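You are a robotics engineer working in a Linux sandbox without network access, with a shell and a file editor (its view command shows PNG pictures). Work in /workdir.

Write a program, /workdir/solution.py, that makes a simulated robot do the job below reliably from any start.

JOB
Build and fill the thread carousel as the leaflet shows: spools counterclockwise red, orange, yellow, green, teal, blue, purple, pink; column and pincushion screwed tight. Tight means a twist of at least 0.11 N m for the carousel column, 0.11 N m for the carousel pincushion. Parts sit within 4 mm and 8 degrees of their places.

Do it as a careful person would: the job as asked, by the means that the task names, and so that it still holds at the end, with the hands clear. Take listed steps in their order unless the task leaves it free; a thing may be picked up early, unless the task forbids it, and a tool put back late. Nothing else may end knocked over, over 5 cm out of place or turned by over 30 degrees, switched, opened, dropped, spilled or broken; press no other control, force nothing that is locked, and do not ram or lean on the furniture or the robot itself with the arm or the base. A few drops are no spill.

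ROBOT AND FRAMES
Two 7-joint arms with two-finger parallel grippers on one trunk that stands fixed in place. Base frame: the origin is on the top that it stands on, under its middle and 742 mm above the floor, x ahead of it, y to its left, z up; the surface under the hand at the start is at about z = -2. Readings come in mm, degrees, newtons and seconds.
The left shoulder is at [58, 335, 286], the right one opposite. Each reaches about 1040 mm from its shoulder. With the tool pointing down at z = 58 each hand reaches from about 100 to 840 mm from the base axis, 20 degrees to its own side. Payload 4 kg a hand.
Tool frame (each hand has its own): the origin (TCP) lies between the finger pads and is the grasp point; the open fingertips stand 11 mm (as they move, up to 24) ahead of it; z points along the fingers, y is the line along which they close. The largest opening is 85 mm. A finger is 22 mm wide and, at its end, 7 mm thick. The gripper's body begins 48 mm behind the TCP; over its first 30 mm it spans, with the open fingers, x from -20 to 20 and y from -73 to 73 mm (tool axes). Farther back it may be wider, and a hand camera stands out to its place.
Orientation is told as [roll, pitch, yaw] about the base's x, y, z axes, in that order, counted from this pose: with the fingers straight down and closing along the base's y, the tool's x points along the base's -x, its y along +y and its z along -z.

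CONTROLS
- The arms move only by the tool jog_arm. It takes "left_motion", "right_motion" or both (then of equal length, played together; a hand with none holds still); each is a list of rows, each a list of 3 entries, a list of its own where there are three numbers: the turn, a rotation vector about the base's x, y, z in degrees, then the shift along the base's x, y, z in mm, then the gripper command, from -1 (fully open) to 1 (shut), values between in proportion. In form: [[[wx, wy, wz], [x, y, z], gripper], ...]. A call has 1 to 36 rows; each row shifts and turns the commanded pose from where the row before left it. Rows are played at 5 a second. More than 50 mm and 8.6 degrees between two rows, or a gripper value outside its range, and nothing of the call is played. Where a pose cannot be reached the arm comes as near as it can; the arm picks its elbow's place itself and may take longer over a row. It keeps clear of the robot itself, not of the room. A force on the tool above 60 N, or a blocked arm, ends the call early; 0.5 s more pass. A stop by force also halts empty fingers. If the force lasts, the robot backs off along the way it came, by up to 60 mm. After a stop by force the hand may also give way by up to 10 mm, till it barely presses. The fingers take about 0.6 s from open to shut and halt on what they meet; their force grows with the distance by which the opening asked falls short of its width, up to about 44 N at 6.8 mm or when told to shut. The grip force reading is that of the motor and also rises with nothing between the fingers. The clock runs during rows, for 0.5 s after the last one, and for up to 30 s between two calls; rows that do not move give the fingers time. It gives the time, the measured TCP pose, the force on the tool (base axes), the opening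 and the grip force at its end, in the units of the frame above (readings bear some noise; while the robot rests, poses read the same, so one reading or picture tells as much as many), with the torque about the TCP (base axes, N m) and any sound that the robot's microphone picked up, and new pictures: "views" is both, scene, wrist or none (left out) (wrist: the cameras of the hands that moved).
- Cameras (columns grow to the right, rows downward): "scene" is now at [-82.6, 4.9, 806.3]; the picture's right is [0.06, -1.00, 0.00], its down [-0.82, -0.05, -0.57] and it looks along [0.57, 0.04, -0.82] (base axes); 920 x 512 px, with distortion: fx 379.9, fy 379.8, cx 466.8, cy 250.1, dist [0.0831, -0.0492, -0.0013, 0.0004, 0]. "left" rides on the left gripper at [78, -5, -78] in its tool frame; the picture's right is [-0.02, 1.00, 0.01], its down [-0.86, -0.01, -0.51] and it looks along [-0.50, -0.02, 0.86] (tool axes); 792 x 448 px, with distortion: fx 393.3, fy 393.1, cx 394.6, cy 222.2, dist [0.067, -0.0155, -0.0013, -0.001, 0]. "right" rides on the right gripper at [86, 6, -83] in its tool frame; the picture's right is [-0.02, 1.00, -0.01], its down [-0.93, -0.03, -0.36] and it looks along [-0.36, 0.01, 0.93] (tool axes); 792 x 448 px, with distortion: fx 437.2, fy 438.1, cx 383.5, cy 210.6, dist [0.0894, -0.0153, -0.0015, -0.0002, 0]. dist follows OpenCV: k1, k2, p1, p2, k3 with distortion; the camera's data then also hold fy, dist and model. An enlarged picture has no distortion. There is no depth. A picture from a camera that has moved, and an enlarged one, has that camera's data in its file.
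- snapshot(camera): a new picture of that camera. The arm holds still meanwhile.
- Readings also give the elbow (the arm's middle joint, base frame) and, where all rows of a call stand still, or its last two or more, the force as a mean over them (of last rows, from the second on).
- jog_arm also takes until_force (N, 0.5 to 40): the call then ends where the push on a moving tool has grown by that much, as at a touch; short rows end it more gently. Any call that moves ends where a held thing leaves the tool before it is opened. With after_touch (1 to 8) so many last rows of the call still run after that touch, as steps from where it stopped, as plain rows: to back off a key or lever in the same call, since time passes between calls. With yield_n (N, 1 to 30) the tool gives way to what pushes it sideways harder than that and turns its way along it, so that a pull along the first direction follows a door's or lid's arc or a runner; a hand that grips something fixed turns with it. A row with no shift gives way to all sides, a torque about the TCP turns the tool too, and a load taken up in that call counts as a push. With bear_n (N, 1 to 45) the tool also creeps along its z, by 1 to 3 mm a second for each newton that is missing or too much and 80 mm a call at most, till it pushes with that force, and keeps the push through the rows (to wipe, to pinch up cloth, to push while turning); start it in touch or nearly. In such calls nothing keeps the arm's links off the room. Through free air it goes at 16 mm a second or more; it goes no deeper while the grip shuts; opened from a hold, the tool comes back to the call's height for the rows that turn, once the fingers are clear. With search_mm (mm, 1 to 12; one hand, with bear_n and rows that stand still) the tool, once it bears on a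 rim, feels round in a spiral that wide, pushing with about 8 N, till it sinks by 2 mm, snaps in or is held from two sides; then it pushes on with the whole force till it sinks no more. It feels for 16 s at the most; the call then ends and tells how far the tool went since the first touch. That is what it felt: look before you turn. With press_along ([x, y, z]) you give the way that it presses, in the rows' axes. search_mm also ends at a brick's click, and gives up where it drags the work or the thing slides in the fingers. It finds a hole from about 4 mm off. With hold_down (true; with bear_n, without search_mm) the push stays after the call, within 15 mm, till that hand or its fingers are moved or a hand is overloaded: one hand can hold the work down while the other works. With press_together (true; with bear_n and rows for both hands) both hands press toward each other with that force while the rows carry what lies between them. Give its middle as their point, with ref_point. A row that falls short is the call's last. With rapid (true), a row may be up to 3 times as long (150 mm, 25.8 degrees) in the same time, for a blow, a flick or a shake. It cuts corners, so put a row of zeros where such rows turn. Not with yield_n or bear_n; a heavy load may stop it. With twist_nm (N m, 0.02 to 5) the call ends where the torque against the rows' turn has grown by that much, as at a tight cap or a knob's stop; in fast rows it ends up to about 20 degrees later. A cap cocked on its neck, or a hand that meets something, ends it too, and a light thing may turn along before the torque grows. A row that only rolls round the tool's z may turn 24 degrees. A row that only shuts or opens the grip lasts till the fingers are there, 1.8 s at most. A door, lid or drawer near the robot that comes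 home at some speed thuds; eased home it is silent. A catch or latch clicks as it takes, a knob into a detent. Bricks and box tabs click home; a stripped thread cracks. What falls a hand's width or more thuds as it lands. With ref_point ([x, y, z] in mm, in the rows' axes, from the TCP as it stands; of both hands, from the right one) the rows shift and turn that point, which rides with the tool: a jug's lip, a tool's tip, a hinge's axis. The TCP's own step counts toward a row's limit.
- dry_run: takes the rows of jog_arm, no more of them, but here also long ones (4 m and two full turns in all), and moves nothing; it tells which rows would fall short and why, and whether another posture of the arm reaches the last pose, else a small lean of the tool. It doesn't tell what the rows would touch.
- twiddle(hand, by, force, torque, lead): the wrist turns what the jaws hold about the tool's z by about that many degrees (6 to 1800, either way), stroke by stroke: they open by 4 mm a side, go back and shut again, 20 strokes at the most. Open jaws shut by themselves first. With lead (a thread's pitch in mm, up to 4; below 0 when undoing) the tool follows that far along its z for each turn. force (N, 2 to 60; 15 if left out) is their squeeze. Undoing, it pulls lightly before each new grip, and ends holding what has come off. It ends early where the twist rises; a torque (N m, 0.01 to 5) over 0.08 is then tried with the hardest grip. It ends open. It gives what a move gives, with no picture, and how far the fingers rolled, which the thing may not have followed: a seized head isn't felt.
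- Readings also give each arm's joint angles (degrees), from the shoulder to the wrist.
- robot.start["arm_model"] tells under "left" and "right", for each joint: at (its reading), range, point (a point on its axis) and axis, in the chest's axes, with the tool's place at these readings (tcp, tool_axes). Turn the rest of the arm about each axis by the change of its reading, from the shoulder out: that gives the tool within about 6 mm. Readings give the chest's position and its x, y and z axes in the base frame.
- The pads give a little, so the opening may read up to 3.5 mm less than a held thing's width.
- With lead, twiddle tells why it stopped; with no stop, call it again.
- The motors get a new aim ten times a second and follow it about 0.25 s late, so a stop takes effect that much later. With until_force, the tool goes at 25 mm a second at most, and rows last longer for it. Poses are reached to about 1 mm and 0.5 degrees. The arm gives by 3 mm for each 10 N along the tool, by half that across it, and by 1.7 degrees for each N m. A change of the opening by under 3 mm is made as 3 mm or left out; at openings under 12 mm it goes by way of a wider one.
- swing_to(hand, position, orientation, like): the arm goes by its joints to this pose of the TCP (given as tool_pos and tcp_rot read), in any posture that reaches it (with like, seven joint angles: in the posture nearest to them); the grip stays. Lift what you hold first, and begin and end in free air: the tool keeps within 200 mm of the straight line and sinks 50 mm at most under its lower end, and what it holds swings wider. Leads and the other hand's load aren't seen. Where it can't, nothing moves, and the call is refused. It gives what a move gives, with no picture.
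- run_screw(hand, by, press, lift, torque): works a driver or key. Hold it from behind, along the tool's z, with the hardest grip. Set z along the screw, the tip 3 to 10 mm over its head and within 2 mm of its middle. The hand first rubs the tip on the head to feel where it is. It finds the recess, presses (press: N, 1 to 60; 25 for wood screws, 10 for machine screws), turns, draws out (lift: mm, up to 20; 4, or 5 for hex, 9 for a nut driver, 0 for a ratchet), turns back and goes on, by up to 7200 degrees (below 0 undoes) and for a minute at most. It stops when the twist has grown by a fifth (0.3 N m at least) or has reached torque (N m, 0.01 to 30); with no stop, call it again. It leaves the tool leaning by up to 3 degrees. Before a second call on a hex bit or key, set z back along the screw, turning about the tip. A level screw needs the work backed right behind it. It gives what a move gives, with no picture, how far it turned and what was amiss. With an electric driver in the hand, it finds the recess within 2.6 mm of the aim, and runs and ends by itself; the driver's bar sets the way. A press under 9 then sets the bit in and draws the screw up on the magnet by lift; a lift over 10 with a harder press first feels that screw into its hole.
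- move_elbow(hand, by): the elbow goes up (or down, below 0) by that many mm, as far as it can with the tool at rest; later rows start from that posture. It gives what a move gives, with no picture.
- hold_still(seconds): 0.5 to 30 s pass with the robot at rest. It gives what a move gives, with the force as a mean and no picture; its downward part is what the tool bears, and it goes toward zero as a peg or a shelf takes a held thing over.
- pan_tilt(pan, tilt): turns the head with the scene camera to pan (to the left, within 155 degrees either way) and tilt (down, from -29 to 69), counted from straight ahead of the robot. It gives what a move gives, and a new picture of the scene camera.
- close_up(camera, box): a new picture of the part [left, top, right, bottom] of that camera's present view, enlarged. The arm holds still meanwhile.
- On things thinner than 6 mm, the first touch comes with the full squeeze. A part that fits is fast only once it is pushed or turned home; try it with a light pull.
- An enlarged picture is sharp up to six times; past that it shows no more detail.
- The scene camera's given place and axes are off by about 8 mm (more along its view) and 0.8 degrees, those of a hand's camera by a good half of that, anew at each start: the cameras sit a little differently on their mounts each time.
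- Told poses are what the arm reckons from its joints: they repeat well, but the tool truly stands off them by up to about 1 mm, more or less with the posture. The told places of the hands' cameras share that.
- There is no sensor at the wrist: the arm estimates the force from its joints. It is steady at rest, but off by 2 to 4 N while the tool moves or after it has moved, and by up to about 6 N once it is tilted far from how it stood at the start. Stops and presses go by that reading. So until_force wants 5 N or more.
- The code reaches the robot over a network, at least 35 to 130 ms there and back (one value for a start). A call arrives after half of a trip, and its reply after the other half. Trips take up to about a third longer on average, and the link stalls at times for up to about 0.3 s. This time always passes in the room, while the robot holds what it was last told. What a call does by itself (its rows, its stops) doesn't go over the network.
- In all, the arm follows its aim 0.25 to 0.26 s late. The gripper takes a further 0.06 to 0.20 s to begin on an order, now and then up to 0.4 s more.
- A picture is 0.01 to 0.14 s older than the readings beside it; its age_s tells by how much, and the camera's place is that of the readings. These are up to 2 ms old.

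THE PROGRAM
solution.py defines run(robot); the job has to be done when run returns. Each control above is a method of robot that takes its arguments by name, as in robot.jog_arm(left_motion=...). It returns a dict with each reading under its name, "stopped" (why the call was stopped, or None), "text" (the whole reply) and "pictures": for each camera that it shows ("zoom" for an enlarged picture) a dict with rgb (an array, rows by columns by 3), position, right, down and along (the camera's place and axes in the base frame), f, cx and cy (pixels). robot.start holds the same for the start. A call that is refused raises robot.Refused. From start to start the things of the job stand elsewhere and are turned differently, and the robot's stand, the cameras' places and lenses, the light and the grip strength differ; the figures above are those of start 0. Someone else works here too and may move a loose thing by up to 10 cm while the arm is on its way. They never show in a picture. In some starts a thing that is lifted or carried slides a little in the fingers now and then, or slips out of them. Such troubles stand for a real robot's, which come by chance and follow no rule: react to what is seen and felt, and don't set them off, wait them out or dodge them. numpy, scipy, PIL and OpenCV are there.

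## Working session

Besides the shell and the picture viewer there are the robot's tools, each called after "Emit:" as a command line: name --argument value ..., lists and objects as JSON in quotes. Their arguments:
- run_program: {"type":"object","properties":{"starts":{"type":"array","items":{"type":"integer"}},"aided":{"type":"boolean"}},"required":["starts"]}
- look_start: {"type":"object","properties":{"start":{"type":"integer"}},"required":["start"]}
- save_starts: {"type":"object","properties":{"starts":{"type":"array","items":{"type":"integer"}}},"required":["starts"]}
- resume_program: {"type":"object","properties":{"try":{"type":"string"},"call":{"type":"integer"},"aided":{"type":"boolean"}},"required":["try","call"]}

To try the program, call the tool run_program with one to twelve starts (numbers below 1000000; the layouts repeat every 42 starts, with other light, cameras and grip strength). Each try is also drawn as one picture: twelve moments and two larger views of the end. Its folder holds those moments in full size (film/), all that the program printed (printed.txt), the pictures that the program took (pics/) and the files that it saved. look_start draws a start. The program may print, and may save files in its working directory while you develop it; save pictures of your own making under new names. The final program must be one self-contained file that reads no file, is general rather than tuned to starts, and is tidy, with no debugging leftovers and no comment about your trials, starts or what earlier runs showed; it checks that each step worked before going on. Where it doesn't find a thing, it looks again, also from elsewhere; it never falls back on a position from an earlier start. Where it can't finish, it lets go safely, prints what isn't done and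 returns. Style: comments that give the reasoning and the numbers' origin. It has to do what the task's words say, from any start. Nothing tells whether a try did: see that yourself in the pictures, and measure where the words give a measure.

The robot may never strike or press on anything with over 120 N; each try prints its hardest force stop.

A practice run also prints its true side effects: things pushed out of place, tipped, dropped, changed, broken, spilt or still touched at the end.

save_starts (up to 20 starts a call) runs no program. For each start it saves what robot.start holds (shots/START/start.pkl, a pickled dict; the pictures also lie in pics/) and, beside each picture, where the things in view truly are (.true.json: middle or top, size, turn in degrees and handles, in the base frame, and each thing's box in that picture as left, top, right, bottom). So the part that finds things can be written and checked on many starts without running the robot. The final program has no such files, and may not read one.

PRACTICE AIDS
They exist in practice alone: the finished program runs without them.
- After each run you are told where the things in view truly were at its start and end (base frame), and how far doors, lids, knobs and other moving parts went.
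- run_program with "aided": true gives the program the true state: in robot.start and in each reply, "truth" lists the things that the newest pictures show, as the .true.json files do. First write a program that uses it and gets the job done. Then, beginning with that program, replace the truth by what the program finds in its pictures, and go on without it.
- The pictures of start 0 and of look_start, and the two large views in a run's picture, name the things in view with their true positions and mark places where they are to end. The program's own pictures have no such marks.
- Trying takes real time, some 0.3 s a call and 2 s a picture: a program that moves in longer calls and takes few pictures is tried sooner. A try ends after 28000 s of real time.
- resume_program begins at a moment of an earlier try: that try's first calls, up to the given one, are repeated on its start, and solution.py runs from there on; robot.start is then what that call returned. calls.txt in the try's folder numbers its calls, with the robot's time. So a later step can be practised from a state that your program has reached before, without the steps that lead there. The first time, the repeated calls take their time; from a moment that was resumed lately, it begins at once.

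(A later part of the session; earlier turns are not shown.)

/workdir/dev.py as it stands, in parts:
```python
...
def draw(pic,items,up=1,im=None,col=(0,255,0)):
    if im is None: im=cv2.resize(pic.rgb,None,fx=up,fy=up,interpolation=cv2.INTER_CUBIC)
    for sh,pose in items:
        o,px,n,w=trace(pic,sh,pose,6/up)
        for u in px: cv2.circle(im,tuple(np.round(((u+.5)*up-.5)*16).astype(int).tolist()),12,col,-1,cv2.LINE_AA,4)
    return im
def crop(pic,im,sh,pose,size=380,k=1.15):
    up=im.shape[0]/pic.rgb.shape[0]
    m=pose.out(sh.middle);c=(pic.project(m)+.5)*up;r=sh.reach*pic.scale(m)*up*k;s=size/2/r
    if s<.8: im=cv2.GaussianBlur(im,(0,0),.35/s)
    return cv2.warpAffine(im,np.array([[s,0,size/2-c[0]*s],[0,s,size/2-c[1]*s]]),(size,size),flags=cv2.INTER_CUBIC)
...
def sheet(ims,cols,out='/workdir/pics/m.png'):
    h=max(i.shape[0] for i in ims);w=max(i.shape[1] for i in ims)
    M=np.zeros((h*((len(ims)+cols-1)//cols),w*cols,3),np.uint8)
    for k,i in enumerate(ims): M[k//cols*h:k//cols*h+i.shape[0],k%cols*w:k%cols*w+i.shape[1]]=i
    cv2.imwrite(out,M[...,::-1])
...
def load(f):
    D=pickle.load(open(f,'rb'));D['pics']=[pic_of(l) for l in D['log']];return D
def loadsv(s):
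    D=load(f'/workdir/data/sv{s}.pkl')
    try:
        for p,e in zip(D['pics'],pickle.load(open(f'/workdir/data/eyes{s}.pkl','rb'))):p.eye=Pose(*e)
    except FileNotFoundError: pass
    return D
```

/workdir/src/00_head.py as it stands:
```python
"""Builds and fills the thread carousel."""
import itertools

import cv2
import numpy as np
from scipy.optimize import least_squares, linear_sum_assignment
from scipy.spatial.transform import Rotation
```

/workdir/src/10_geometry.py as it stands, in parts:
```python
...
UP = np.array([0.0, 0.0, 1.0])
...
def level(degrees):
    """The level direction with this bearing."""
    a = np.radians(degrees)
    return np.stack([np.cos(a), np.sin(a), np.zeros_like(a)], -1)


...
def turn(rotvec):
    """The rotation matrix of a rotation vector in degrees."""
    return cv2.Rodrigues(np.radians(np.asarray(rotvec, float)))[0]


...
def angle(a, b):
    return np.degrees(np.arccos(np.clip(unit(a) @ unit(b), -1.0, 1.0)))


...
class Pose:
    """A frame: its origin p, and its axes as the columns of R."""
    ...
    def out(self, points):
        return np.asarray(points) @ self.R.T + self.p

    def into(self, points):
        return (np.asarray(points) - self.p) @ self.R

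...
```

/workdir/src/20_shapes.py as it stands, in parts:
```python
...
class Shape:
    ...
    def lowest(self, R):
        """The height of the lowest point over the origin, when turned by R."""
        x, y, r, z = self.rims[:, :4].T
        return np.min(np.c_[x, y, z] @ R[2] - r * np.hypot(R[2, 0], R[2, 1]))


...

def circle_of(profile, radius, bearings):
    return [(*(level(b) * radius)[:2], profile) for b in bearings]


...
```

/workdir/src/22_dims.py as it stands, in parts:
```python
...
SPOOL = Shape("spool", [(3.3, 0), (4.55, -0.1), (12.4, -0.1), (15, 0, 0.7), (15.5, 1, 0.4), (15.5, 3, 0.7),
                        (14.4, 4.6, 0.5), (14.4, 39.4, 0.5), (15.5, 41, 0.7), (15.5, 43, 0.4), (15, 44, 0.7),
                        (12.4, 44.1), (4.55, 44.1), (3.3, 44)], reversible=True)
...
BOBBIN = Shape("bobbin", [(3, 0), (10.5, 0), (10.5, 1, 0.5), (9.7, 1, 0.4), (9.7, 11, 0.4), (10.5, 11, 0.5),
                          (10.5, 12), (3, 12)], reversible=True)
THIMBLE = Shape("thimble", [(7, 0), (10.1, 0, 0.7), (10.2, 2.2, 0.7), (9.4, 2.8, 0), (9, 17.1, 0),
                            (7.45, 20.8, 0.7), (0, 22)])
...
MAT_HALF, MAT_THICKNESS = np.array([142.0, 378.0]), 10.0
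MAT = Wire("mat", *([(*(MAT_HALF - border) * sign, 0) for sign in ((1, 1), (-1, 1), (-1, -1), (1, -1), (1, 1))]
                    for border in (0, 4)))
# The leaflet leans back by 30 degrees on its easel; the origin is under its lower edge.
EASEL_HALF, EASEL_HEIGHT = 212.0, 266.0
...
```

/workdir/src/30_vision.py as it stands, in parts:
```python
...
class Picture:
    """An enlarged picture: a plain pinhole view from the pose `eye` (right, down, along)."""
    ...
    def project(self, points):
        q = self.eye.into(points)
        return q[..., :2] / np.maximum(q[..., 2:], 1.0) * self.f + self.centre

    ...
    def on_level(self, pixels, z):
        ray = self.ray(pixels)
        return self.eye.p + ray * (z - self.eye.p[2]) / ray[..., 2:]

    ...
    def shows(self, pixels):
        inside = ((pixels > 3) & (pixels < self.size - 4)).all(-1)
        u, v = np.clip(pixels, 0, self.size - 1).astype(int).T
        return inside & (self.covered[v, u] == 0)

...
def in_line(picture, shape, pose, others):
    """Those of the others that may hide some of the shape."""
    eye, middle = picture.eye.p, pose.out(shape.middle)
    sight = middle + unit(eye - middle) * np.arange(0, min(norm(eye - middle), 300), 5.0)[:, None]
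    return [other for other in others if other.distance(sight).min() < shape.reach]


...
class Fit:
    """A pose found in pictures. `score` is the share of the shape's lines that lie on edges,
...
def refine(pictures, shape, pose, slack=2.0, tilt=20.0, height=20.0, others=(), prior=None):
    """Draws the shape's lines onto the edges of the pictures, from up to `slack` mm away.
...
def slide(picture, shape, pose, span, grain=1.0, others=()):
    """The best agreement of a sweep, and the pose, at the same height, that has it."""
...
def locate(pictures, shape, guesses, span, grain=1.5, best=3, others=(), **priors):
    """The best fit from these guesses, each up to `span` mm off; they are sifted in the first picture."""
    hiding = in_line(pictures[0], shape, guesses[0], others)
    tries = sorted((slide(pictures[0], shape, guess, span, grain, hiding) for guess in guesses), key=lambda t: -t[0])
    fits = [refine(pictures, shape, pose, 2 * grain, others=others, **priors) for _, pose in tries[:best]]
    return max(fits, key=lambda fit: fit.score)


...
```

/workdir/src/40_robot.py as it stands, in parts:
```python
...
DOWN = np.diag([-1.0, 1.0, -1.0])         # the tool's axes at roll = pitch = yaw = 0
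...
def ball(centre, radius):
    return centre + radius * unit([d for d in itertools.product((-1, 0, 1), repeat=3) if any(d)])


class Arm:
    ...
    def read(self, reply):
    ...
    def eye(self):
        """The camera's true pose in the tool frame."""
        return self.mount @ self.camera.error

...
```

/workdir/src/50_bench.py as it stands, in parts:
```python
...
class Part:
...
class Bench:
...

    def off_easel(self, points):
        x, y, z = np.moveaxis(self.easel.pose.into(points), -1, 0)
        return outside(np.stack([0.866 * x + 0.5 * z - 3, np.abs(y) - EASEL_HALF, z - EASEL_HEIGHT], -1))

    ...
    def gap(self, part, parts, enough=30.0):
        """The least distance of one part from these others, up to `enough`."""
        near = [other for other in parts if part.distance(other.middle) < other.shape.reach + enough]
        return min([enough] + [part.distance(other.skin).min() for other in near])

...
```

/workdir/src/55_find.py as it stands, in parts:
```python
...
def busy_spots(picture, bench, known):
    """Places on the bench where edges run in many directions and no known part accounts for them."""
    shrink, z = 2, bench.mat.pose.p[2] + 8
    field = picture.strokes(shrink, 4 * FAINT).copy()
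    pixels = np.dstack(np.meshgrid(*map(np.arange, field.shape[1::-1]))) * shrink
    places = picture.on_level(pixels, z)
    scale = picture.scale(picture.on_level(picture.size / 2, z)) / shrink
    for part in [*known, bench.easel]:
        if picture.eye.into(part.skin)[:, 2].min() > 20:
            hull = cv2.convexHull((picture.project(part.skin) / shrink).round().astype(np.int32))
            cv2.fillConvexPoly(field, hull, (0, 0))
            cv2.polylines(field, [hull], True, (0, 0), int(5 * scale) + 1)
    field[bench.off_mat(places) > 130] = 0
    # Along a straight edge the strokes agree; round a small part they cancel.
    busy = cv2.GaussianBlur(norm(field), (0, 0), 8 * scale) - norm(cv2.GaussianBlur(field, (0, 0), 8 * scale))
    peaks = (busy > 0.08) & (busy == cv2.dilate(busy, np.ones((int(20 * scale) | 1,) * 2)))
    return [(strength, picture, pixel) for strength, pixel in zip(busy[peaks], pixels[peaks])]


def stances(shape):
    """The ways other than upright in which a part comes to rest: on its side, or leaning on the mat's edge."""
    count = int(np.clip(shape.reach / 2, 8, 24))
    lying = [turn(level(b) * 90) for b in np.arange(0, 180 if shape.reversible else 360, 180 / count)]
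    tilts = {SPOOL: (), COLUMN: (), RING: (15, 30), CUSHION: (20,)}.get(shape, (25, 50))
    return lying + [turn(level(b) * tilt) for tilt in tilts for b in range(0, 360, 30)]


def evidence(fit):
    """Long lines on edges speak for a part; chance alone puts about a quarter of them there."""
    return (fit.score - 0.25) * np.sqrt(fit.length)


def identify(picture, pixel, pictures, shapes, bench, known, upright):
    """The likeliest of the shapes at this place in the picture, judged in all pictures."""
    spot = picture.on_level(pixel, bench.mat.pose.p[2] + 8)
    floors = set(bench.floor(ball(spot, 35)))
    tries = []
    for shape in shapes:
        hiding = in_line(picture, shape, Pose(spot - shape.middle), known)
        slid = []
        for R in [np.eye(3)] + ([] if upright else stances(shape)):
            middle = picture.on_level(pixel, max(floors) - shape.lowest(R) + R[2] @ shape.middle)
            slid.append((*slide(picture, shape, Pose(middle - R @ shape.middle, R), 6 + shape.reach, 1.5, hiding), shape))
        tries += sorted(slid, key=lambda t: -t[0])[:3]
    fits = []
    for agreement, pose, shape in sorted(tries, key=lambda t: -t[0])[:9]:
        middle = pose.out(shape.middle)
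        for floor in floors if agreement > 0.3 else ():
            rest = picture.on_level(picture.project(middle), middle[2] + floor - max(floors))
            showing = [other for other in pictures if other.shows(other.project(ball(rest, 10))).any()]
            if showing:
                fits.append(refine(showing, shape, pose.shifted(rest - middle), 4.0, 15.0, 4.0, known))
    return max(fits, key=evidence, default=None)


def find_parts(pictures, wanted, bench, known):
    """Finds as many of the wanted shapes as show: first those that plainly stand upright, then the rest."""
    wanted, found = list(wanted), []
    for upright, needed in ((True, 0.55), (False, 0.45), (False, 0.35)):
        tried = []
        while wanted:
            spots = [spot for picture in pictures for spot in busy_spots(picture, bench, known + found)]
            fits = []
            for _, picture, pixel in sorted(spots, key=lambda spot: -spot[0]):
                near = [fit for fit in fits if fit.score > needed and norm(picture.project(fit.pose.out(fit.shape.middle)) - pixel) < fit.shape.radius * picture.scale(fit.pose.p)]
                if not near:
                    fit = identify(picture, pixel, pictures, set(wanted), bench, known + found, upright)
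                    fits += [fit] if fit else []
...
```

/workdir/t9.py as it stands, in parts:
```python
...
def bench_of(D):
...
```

View /workdir/pics/m.png

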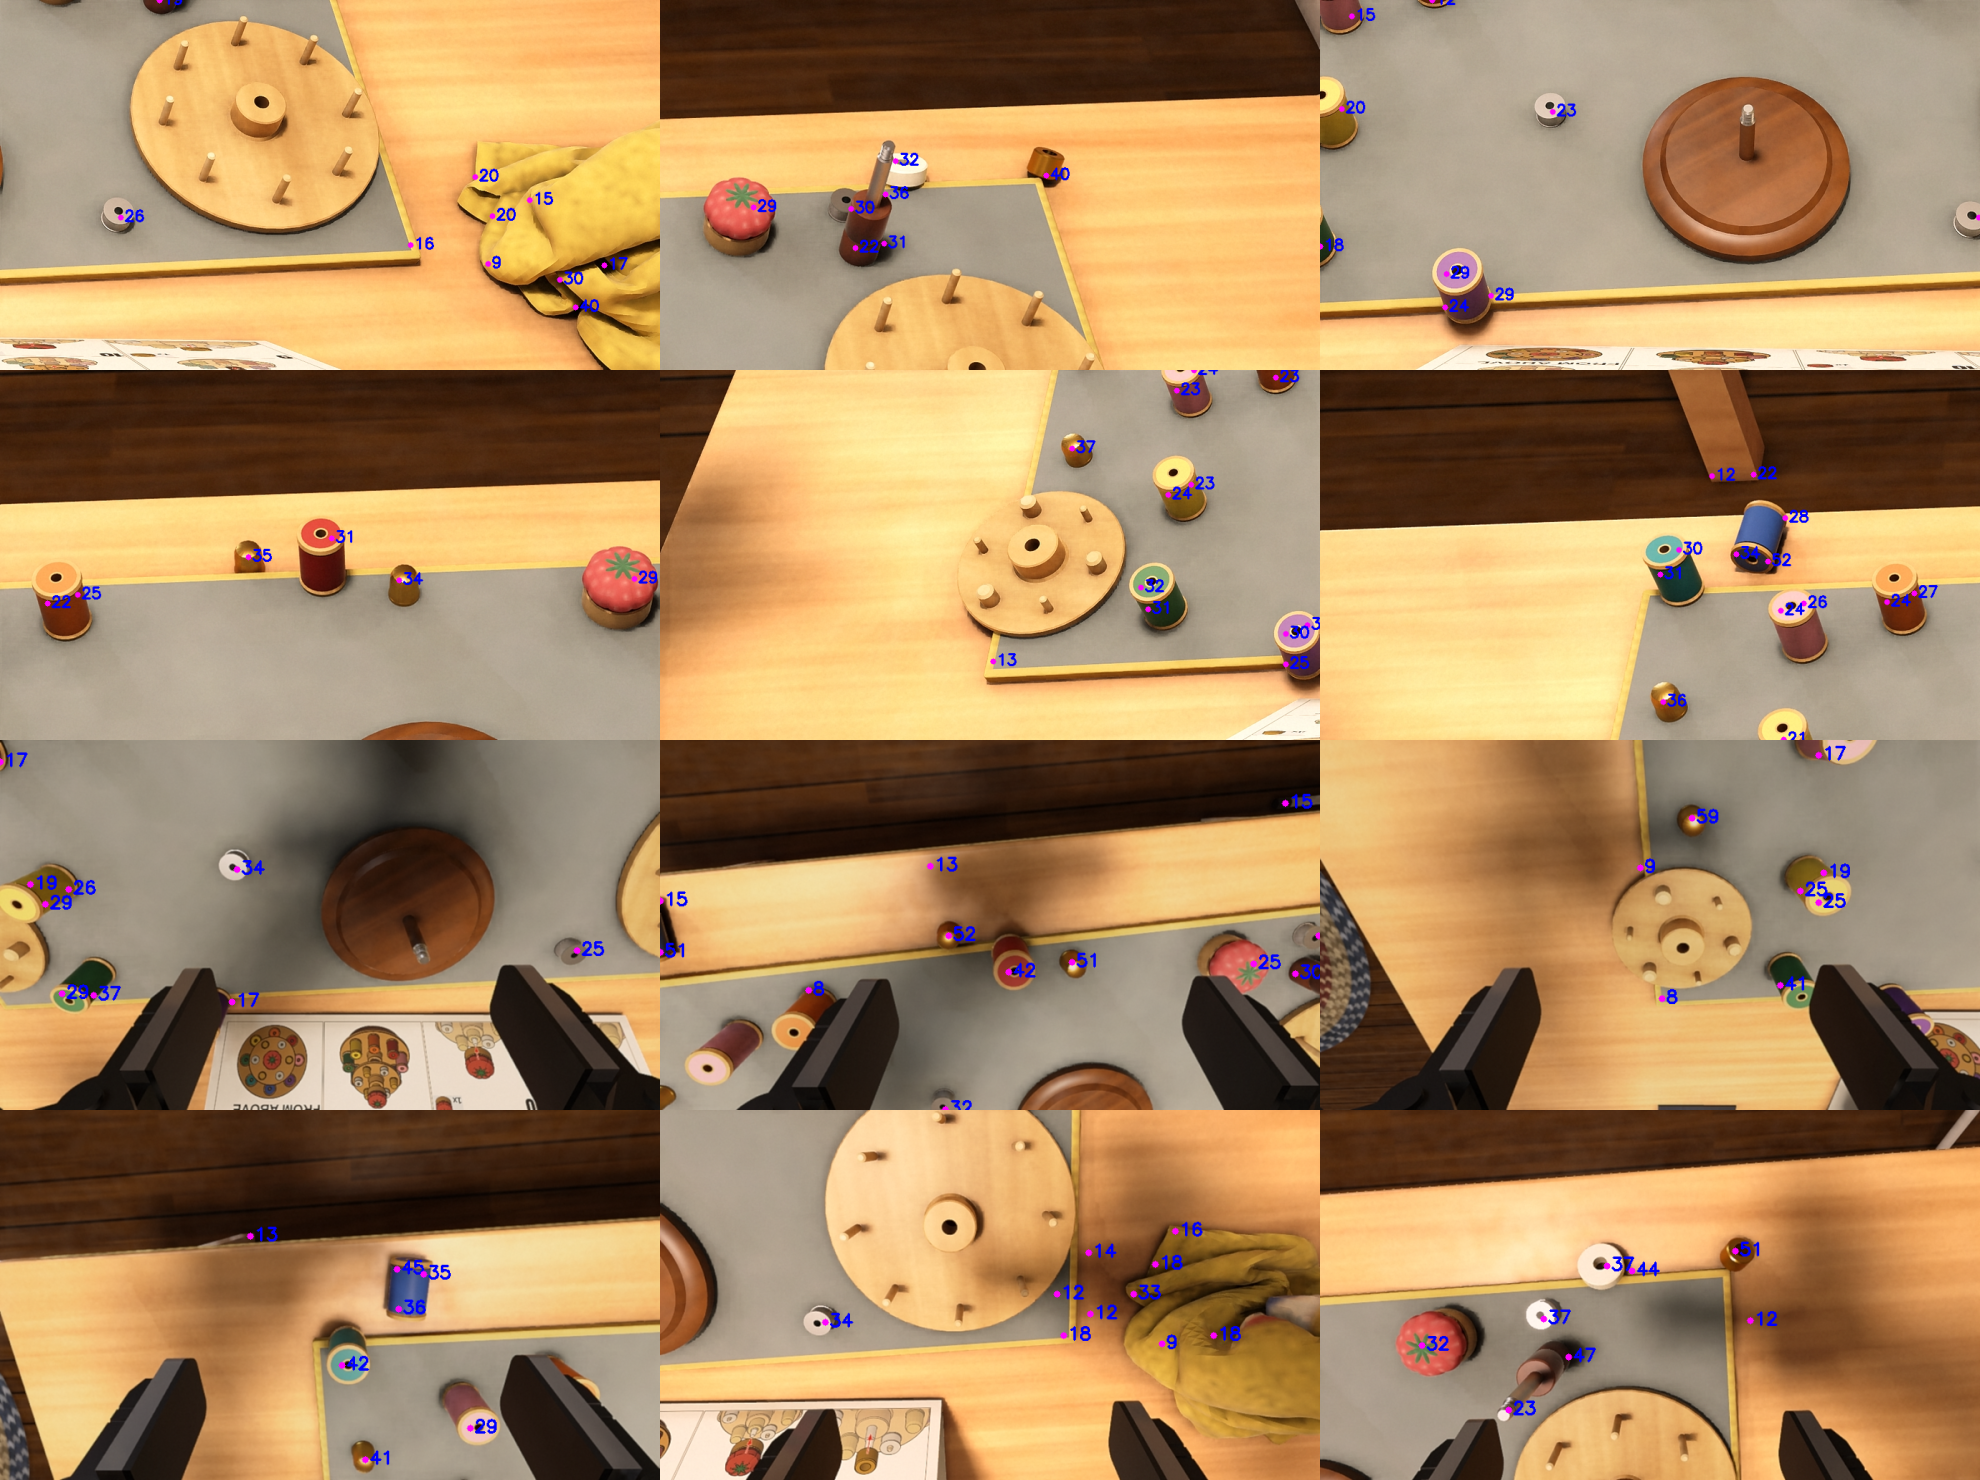

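```bash
cd /workdir && python3 - <<'E'
s=open('src/55_find.py').read()
s=s.replace('''    return [(strength, picture''','''    peaks &= (np.minimum(pixels, picture.size - pixels) > 12 * scale * shrink).all(2)
    return [(strength, picture''')
open('src/55_find.py','w').write(s)
E
timeout 500 python3 -u t9.py 0 5
```

```text
True 0.55 97 72 11 [('thimble', np.float64(0.52)), ('collar', np.float64(0.31)), ('bearing ring', np.float64(0.33)), ('collar', np.float64(0.31)), ('bobbin', np.float64(0.37)), ('bearing ring', np.float64(0.33)), ('column', np.float64(0.47)), ('thimble', np.float64(0.52)), ('pincushion', np.float64(0.47)), ('column', np.float64(0.47)), ('column', np.float64(0.47)), ('column', np.float64(0.47)), ('pincushion', np.float64(0.47)), ('pincushion', np.float64(0.47)), ('pincushion', np.float64(0.48)), ('column', np.float64(0.47)), ('column', np.float64(0.47))]
False 0.45 57 50 17 [('bobbin', np.float64(0.35)), ('thimble', np.float64(0.29))]
False 0.35 41 40 18 [('bobbin', np.float64(0.31))]
0 45.931480884552
spool [347.2 264.5  30.7] 0 0.68 989 0.1
spool [535.2 275.   30.4] 0 0.63 1201 -0.2
spool [309.8 159.9  30. ] 0 0.75 670 -0.7
spool [562.3 210.4  26.7] 0 0.67 893 -4.0
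spool [595.9  47.9  30.3] 0 0.70 721 -0.3
spool [584.6 370.1  29.9] 0 0.69 728 -0.8
spool [437.8 264.6  30.5] 0 0.55 1466 -0.2
bobbin [ 365.4 -167.    15.1] 1 0.65 596 0.5
bobbin [451.2 116.2  14.3] 1 0.60 454 -0.3
thimble [482.4 356.1  18.7] 0 0.59 383 -0.7
thimble [583.4  -4.6  19. ] 0 0.64 187 -0.5
spool [631.3 323.3  12.2] 90 0.61 703 -11.9
pincushion [ 576.4 -141.1   26.5] 1 0.47 748 -0.4
bearing ring [ 629.9 -261.9   10.2] 24 0.53 431 -10.1
collar [ 636.9 -365.     9.7] 31 0.57 323 -10.7
column [ 558.6 -222.3   61.5] 0 0.47 543 0.1
thimble [612.   97.3   8.9] 0 0.52 191 -10.6
bobbin [ 593.7 -214.4   14.2] 19 0.39 389 -3.3
True 0.55 122 85 10 [('column', np.float64(0.49)), ('bobbin', np.float64(0.44)), ('pincushion', np.float64(0.48)), ('spool', np.float64(0.54)), ('pincushion', np.float64(0.48)), ('column', np.float64(0.49)), ('pincushion', np.float64(0.48)), ('bobbin', np.float64(0.55)), ('pincushion', np.float64(0.48)), ('bobbin', np.float64(0.55)), ('spool', np.float64(0.54)), ('column', np.float64(0.37)), ('column', np.float64(0.49)), ('bobbin', np.float64(0.55)), ('spool', np.float64(0.54)), ('spool', np.float64(0.54)), ('spool', np.float64(0.54)), ('column', np.float64(0.49)), ('column', np.float64(0.49))]
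False 0.45 63 53 15 [('bobbin', np.float64(0.41)), ('thimble', np.float64(0.29)), ('bobbin', np.float64(0.31)), ('bobbin', np.float64(0.41)), ('bobbin', np.float64(0.33)), ('thimble', np.float64(0.32)), ('thimble', np.float64(0.28)), ('pincushion', np.float64(0.32))]
False 0.35 43 42 17 [('thimble', np.float64(0.28)), ('thimble', np.float64(0.29)), ('bobbin', np.float64(0.31)), ('bobbin', np.float64(0.33)), ('thimble', np.float64(0.32))]
5 48.515236616134644
spool [479.6 228.5  24.4] 0 0.73 2188 0.9
spool [524.7 293.4  24.5] 0 0.67 1484 1.0
spool [478.7  98.6  24.2] 0 0.68 1381 0.7
spool [537.1 358.6  24.3] 0 0.64 1004 0.8
spool [402.4 179.9  24.6] 0 0.55 1454 1.1
spool [622.3 118.7  23.6] 0 0.64 833 0.0
bearing ring [ 632.6 -360.1    6.6] 0 0.65 473 -0.9
thimble [523.4 198.4  12.6] 0 0.57 685 0.2
collar [ 557.4 -162.9    9.3] 1 0.58 615 -0.2
thimble [417.9 223.3  12.7] 0 0.56 386 0.3
spool [653.  276.9  24. ] 0 0.54 1085 0.5
spool [343.3  53.1   6.7] 90 0.57 704 -10.2
bobbin [355.4 -71.5  -1.9] 0 0.55 480 -9.3
pincushion [ 627.2 -155.7   19.3] 1 0.48 775 -0.5
column [ 602.  -258.3   54.5] 0 0.49 542 0.1
bobbin [ 643.4 -256.1    8.9] 14 0.50 244 -0.8
bobbin [ 354.6 -158.4    1.6] 88 0.41 574 -10.3
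```

```bash
cd /workdir && cat >> dev.py <<'E'
def views(pics,sh,pose,size=250,k=1.5):
    return [crop(p,draw(p,[(sh,pose)],4),sh,pose,size,k) for p in pics if p.shows(p.project(pose.out(sh.middle)[None])).all()]
E
cat > t10.py <<'E'
exec(open('t9.py').read().split("if __name__")[0])
ims=[]
for s,sh,c,up in[(5,THIMBLE,[643,389,0],0),(5,BOBBIN,[354,-159,1],0),(5,BOBBIN,[645,-257,7],1),(0,BOBBIN,[595,-217,14],1),(0,SPOOL,[560,210,30],1)]:
    P=loadsv(s)['pics'];c=np.array(c,float);pics=[p for p in P if p.tag in('scene','hand') and p.shows(p.project(c[None])).all()]
    f=locate(pics,sh,[Pose(c-R@sh.middle,R) for R in ([np.eye(3)] if up else stances(sh))],2,best=6,tilt=10,height=2);print(f.score,f.pose.out(sh.middle),f.pose.axis)
    ims+=views(pics,sh,f.pose,320)
sheet(ims,6)
E
timeout 100 python3 t10.py
```

```text
0.46426502913285145 [642.7  390.01   0.16] [0.16 0.99 0.02]
0.41001045664297875 [ 354.62 -158.37    1.53] [ 0.99 -0.13  0.03]
0.43967091266601416 [ 644.12 -256.18    6.97] [ 0.02 -0.06  1.  ]
0.3762556337179019 [ 594.05 -216.33   14.41] [ 0.02 -0.04  1.  ]
0.668346367515392 [559.94 209.61  29.7 ] [0. 0. 1.]
```

View /workdir/pics/m.png

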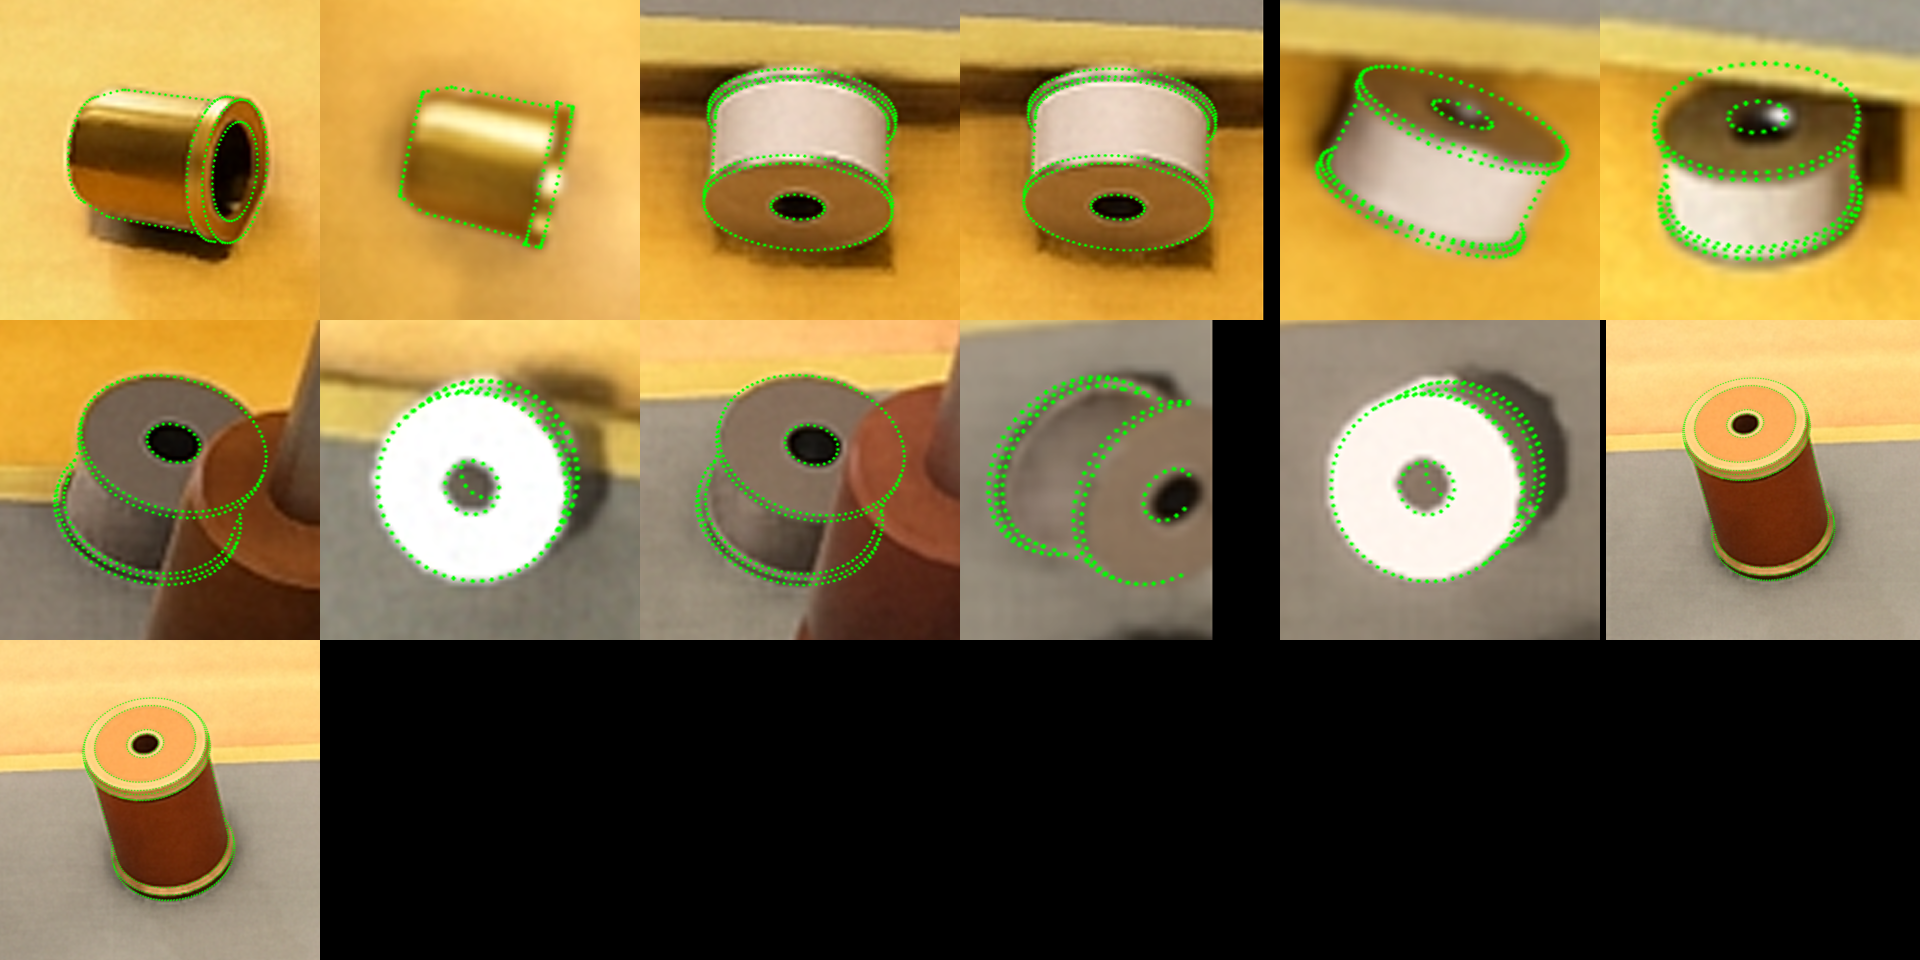

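```bash
cd /workdir && python3 - <<'E'
s=open('src/55_find.py').read()
s=s[:s.index("def evidence")]+'''def evidence(fit):
    """How strongly a fit speaks for its shape. Chance puts a quarter of any lines on edges,
    and does so more readily for a small shape or one of which little shows."""
    return (fit.score - 0.25) * np.sqrt(min(fit.shape.reach, fit.length / 8))


def best_views(pictures, point):
    """The pictures that show the point, one for each camera place."""
    views = {}
    for picture in sorted(pictures, key=lambda picture: angle(picture.eye.axis, point - picture.eye.p)):
        if picture.shows(picture.project(ball(point, 12))).mean() > 0.5:
            views.setdefault(tuple(picture.eye.p.round()), picture)
    return list(views.values())[:3]


def settle(picture, pictures, shape, pose, bench, others):
    """Makes a resting pose of one that fits this picture, with the other pictures deciding on
    its depth, and on whether the part is upright after all or the other way round."""
    middle = pose.out(shape.middle)
    views = best_views(pictures, middle) or [picture]
    stands = [(np.eye(3), 1.0, 1.15)]
    if pose.tilt > 3:
        stands.append((pose.R, 15.0, 1.0))
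    if pose.tilt > 60 and not shape.reversible:
        stands.append((pose.R @ DOWN, 15.0, 1.0))
    best, most = Fit(shape, pose), 0.0
    for (R, tilt, odds), floor in itertools.product(stands, bench.levels(middle)):
        rest = picture.on_level(picture.project(middle), floor - shape.lowest(R) + R[2] @ shape.middle)
        joint = refine(views, shape, Pose(rest - R @ shape.middle, R), 3.0, tilt, 0.2 + tilt / 10, others)
        # The cameras disagree by up to a millimetre, so each picture scores by itself.
        each = [refine([view], shape, joint.pose, 1.0, 1.0, 0.2, others) for view in views]
        length = sum(fit.length for fit in each)
        score = sum(fit.score * fit.length for fit in each) / (length + 1e-9)
        if score * odds > most:
            best, most = Fit(shape, joint.pose, score, length), score * odds
    return best


def identify(picture, pixel, pictures, shapes, bench, others, upright=False):
    """The likeliest of the shapes near this pixel, judged in all pictures."""
    spot = picture.on_level(pixel, bench.mat.pose.p[2] + 8)
    fits = []
    for shape in shapes:
        guesses = []
        for R in [np.eye(3)] + ([] if upright else stances(shape)):
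            middle = picture.on_level(pixel, bench.floor(spot) - shape.lowest(R) + R[2] @ shape.middle)
            guesses.append(Pose(middle - R @ shape.middle, R))
        for group in filter(None, (guesses[:1], guesses[1:])):
            fits.append(locate([picture], shape, group, 6 + shape.reach, 1.3, 5, others, tilt=15.0, height=2.0))
    likely = [fit for fit in sorted(fits, key=evidence)[-3:] if fit.score > 0.3]
    return max((settle(picture, pictures, fit.shape, fit.pose, bench, others) for fit in likely),
               key=evidence, default=Fit(fits[0].shape, fits[0].pose))


def find_parts(pictures, wanted, bench, known):
    """Finds as many of the wanted shapes as show: first those that plainly stand upright, then the rest."""
    wanted, known, found = list(wanted), list(known), []
    for upright, needed in ((True, 1.2), (False, 0.8), (False, 0.5)):
        spots = [spot for picture in pictures for spot in busy_spots(picture, bench, known)] if wanted else []
        fits = []
        for _, picture, pixel in sorted(spots, key=lambda spot: -spot[0]):
            behind = picture.on_level(pixel, bench.mat.pose.p[2] - 20)[None]
            if not any(evidence(fit) > 1.2 and covers(picture, fit, pixel) for fit in fits):
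                fits.append(identify(picture, pixel, pictures, dict.fromkeys(wanted), bench, known + [bench.mat], upright))
        for fit in sorted(fits, key=evidence, reverse=True):
            part = Part(fit.shape, fit.pose)
            part.fit=fit #DEV
            if fit.shape in wanted and evidence(fit) > needed and bench.gap(part, known) > -2:
                wanted.remove(fit.shape)
                known.append(part)
                found.append(part)
        log(upright,needed,len(spots),len(fits),len(found),['%s %.2f'%(f.shape.name[:4],evidence(f)) for f in fits if evidence(f)>.3 and bench.gap(Part(f.shape,f.pose), known) > -2]) #DEV
    return found


def covers(picture, fit, pixel):
    hull = cv2.convexHull(picture.project(fit.pose.out(fit.shape.skin)).astype(np.float32))
    return cv2.pointPolygonTest(hull, tuple(map(float, pixel)), True) > -3

'''
s=s.replace("            behind = picture.on_level(pixel, bench.mat.pose.p[2] - 20)[None]\n","")
open('src/55_find.py','w').write(s)
s=open('src/50_bench.py').read()
s=s.replace('''    def off_easel(''','''    def levels(self, point):
        """The heights on which a part seen near this point may rest."""
        return set(self.floor(ball(point, 30)))

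    def off_easel(''')
open('src/50_bench.py','w').write(s)
s=open('src/20_shapes.py').read()
s=s.replace('''def circle_of(''','''class Slab(Wire):
    """A level rectangle with a border. It hides what stands low behind it."""

    def __init__(self, name, half, border):
        signs = np.array([(1, 1), (-1, 1), (-1, -1), (1, -1), (1, 1)])
        super().__init__(name, *(np.c_[signs * (half - inset), np.zeros(5)] for inset in (0, border)))
        self.half, self.radius, self.height = half, self.reach, 0.0

    def hides(self, points, eye):
        crossing = points + (eye - points) * points[:, 2:] / (points[:, 2:] - eye[2])
        return (points[:, 2] < -2) & (np.abs(crossing[:, :2]) < self.half).all(1)


def circle_of(''')
open('src/20_shapes.py','w').write(s)
s=open('src/22_dims.py').read()
a=s.index('MAT = Wire');b=s.index('# The leaflet leans')
s=s[:a]+'MAT = Slab("mat", MAT_HALF, 4.0)\n'+s[b:]
open('src/22_dims.py','w').write(s)
E
cat >> src/00_head.py <<'E'
def log(*a): print(*a) #DEV
E
timeout 500 python3 -u t9.py 0 5
```

```text
True 1.2 97 52 14 ['bear 0.34', 'bobb 0.62', 'bear 0.34']
False 0.8 48 40 17 ['bobb 0.80', 'bobb 0.80']
False 0.5 42 42 18 []
0 22.343766927719116
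spool [309.5 159.8  30.6] 0 0.75 367 -0.1
spool [595.8  47.9  30.5] 0 0.71 720 -0.2
spool [347.2 264.5  30.6] 0 0.70 987 0.0
spool [584.4 370.   30.2] 0 0.70 728 -0.4
spool [559.3 209.4  30.6] 0 0.69 372 -0.0
column [ 558.6 -222.3   61.5] 0 0.50 543 -0.0
spool [535.2 275.1  30.5] 0 0.60 605 -0.1
spool [437.9 264.5  30.6] 0 0.59 929 -0.0
thimble [583.2  -4.6  19.4] 0 0.65 185 -0.1
thimble [482.4 356.   19.4] 0 0.64 287 -0.1
pincushion [ 576.5 -141.    26.5] 0 0.52 546 -0.1
bobbin [451.1 116.2  14.4] 0 0.66 447 -0.0
bobbin [ 365.5 -167.1   14.7] 0 0.65 480 0.2
thimble [611.8  97.3   9.4] 0 0.58 171 -10.1
spool [631.3 323.3  12.2] 90 0.61 703 -11.8
bearing ring [ 629.9 -261.9   10.3] 24 0.64 381 -10.2
collar [ 636.9 -365.     9.8] 31 0.60 320 -10.7
bobbin [ 594.1 -216.5   14.4] 0 0.48 405 -0.0
True 1.2 122 56 13 ['thim 1.16', 'thim 1.15', 'bobb 0.67', 'thim 1.15', 'thim 1.15']
False 0.8 52 46 17 ['bobb 0.59', 'bobb 0.58', 'thim 0.36', 'thim 0.41', 'thim 0.49']
False 0.5 40 40 18 []
5 20.966700077056885
spool [479.8 228.6  24.1] 0 0.71 1121 0.7
spool [622.4 118.8  23.5] 0 0.68 713 -0.0
spool [478.9  98.7  23.7] 0 0.67 923 0.2
spool [525.1 293.2  23.8] 0 0.65 830 0.2
spool [537.3 358.8  23.8] 0 0.64 731 0.3
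spool [653.2 276.9  23.7] 0 0.60 960 0.1
column [ 602.1 -258.3   54.3] 0 0.49 543 0.0
bearing ring [ 632.2 -359.8    7.1] 0 0.64 473 -0.2
spool [402.5 180.   24.1] 0 0.54 1120 0.6
pincushion [ 627.3 -155.7   19.4] 0 0.52 633 -0.0
thimble [523.5 198.5  12.4] 0 0.61 238 0.1
collar [ 557.5 -162.9    9.3] 0 0.59 516 -0.0
bobbin [355.6 -71.6  -2.6] 0 0.60 483 -9.9
spool [343.3  53.1   6.7] 90 0.55 704 -10.2
thimble [418.  223.4  12.4] 0 0.55 291 0.1
bobbin [ 644.  -256.4    7.2] 0 0.52 267 -0.1
thimble [642.6 389.9   0.8] 87 0.47 208 -11.1
bobbin [ 354.6 -158.4    1.6] 88 0.42 430 -10.4
```

```bash
cd /workdir && cat >> src/55_find.py <<'E'

def colour_at(picture, points, others):
    """The median colour of those of the points that show, or None."""
    seen = picture.shows(picture.project(points))
    for other in others:
        seen[seen] = ~other.shape.hides(other.pose.into(points[seen]), other.pose.into(picture.eye.p))
    u, v = picture.project(points[seen]).round().astype(int).T
    return np.median(picture.rgb[v, u], 0) + 1.0 if len(u) > 20 else None


def thread_colour(pictures, spool, bench):
    """Hue and saturation of the thread in each view of it, with the mat taken as grey."""
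    thread = spool.pose.out(np.vstack([level(np.arange(0, 360, 10)) * 14.6 + UP * z for z in range(10, 35, 3)]))
    mat = bench.mat.pose.out([(x, y, 0) for x in range(-130, 131, 10) for y in range(-360, 361, 10)])
    found = []
    for picture in best_views(pictures, spool.middle):
        colour = colour_at(picture, thread, in_line(picture, SPOOL, spool.pose, bench.parts))
        grey = colour_at(picture, mat, [part for part in bench.parts if part.shape.radius > 30])
        if colour is not None and grey is not None:
            found.append(cv2.cvtColor(np.float32([[colour / grey]]), cv2.COLOR_RGB2HSV)[0, 0])
    return np.reshape(found, (-1, 3))

E
cat > t10.py <<'E'
exec(open('t9.py').read().split("if __name__")[0])
import json
def truth_spools(s):
    T=json.load(open(f'shots/{s}/pics/000_scene.true.json'))['things']
    return T,[Part(SPOOL,Pose(np.array(t['centre'])-R@SPOOL.middle,R)) for t in T if 'spool' in t['name'] for R in [turn([0,90*(t['tilt']>45),0])]]
for s in(0,5):
    b,big,pics=bench_of(loadsv(s));T,S=truth_spools(s);b.loose=big+S
    for p in S:print(s,thread_colour(pics,p,b).ravel())
H=[]
for s in range(20):
    d=pickle.load(open(f'shots/{s}/start.pkl','rb'))['pictures']['scene'];T,S=truth_spools(s)
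    K=np.array([[d['f'],0,d['cx']],[0,d['f'],d['cy']],[0,0,1]]);d['rgb']=cv2.undistort(d['rgb'],K,np.array(d['dist']));p=Picture(d)
    b.mat=Part(MAT,Pose([500,20,T[0]['foot_top_z'][0]]));b.built=[];b.loose=S
    H.append([thread_colour([p],q,b)[0] for q in S])
H=np.array(H);H[...,0]=(H[...,0]+12)%360-12
for f in(np.min,np.median,np.max):print(f(H,0).T)
E
timeout 200 python3 t10.py
```

```text
0 [12.27  0.79  0.52  5.12  0.79  0.52]
0 [19.53  0.83  0.62]
0 [43.51  0.8   0.71 44.63  0.74  0.75 45.3   0.75  0.77]
0 [100.02   0.39   0.34 120.94   0.42   0.33 123.11   0.45   0.32]
0 [126.27   0.18   0.41 164.66   0.49   0.36]
0 [227.34   0.56   0.93 225.84   0.56   1.03]
0 [339.89   0.43   0.51]
0 [359.61   0.41   0.66 348.37   0.39   0.76]
5 [6.31 0.85 0.54 4.79 0.78 0.82 6.6  0.77 0.58]
5 [20.95  0.9   0.75 23.1   0.68  0.79 24.48  0.89  0.87]
5 [39.93  0.91  1.   43.17  0.83  0.98 44.81  0.85  0.99]
5 [119.24   0.46   0.58 111.09   0.46   0.73]
5 [178.77   0.61   0.3   86.59   0.2    0.34]
5 [232.65   0.42   0.84 235.22   0.46   0.38]
5 [293.19   0.53   0.36 273.59   0.54   0.67 287.05   0.35   0.58]
5 [359.82   0.46   0.76   3.09   0.35   0.96   1.4    0.44   0.87]
[[  0.54  -9.98  31.02  32.1   38.56   3.88 -11.53  -8.94]
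 [  0.03   0.03   0.03   0.06   0.01   0.04   0.03   0.03]
 [  0.51   0.69   0.41   0.26   0.37   0.41   0.33   0.37]]
[[ 13.14  22.42  40.09  70.17 147.86 244.91 270.15   7.17]
 [  0.32   0.36   0.43   0.23   0.18   0.15   0.16   0.18]
 [  0.85   0.82   0.87   0.8    0.82   0.8    0.84   0.87]]
[[328.45 168.67 314.99 233.31 299.7  347.6  346.82 346.65]
 [  0.85   0.79   0.87   0.6    0.42   0.36   0.45   0.42]
 [  1.12   0.99   1.22   1.19   1.09   1.1    1.16   1.18]]
```

```bash
cd /workdir && cat > t10.py <<'E'
exec(open('t9.py').read().split("if __name__")[0])
import json
def truth_spools(s):
    T=json.load(open(f'shots/{s}/pics/000_scene.true.json'))['things']
    return T,[Part(SPOOL,Pose(np.array(t['centre'])-R@SPOOL.middle,R)) for t in T if 'spool' in t['name'] for R in [turn([0,90*(t['tilt']>45),0])]]
H=[]
for s in range(20):
    d=pickle.load(open(f'shots/{s}/start.pkl','rb'))['pictures']['scene'];T,S=truth_spools(s)
    K=np.array([[d['f'],0,d['cx']],[0,d['f'],d['cy']],[0,0,1]]);d['rgb']=cv2.resize(cv2.undistort(d['rgb'],K,np.array(d['dist'])),None,fx=2,fy=2,interpolation=cv2.INTER_CUBIC);d['f']*=2;d['cx']=d['cx']*2+.5;d['cy']=d['cy']*2+.5;p=Picture(d)
    z=T[0]['foot_top_z'][0];grey=colour_at(p,np.array([(x,y,z) for x in range(410,590,10) for y in range(-200,250,10)]),[]);row=[]
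    for q in S:
        sc,pose=slide(p,SPOOL,q.pose,28,1.3);q.pose=pose
        if q.pose.tilt>5 or sc<.4: row.append(np.full(6,np.nan));continue
        c=[colour_at(p,pose.out(np.vstack([level(np.arange(0,360,10))*r+UP*z for r,z in rz])),[q]) for rz in([(8,44.3),(9,44.3)],[(14.6,z) for z in range(12,30,3)])]
        row.append(np.concatenate([cv2.cvtColor(np.float32([[k/grey]]),cv2.COLOR_RGB2HSV)[0,0] for k in c]))
    H.append(row)
H=np.array(H);H[...,::3]=(H[...,::3]+35)%360-35
for k in range(8):print(k,*[np.nanpercentile(H[:,k,j],[0,15,50,85,100]) for j in(0,1,3,4)])
E
timeout 200 python3 t10.py
```

```text
0 [-14.51  -3.59   5.12  12.27  17.37] [0.06 0.32 0.44 0.55 0.67] [-1.78  1.4   5.85  8.64 17.67] [0.68 0.7  0.77 0.85 0.93]
1 [ 26.18  30.34  34.06  45.9  165.04] [0.07 0.18 0.27 0.44 0.66] [ 14.15  16.35  19.28  22.46 174.75] [0.4  0.72 0.77 0.86 0.92]
2 [ 45.21  49.79  61.13 106.02 184.97] [0.02 0.09 0.19 0.49 0.6 ] [29.27 36.97 40.7  43.64 46.53] [0.3  0.67 0.74 0.82 0.91]
3 [ 86.18  97.61 102.6  119.07 124.89] [0.13 0.2  0.24 0.26 0.33] [ 56.41  70.53  76.45  98.34 120.61] [0.26 0.37 0.45 0.51 0.59]
4 [166.75 171.44 179.27 186.39 191.39] [0.18 0.23 0.27 0.33 0.42] [ 67.3   87.77 159.36 178.81 183.11] [0.13 0.21 0.25 0.45 0.55]
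5 [219.54 222.66 225.43 233.13 274.83] [0.2  0.24 0.28 0.34 0.4 ] [225.41 235.07 244.14 255.73 290.45] [0.27 0.32 0.39 0.49 0.54]
6 [234.04 271.52 282.59 290.83 305.84] [0.23 0.24 0.26 0.29 0.37] [-28.35 271.06 291.51 318.67 324.13] [0.35 0.4  0.45 0.51 0.54]
7 [-34.73 -19.53 225.2  281.84 321.01] [0.04 0.06 0.09 0.28 0.34] [-22.63 -11.03  -4.83   1.13   5.42] [0.31 0.37 0.41 0.46 0.5 ]
```

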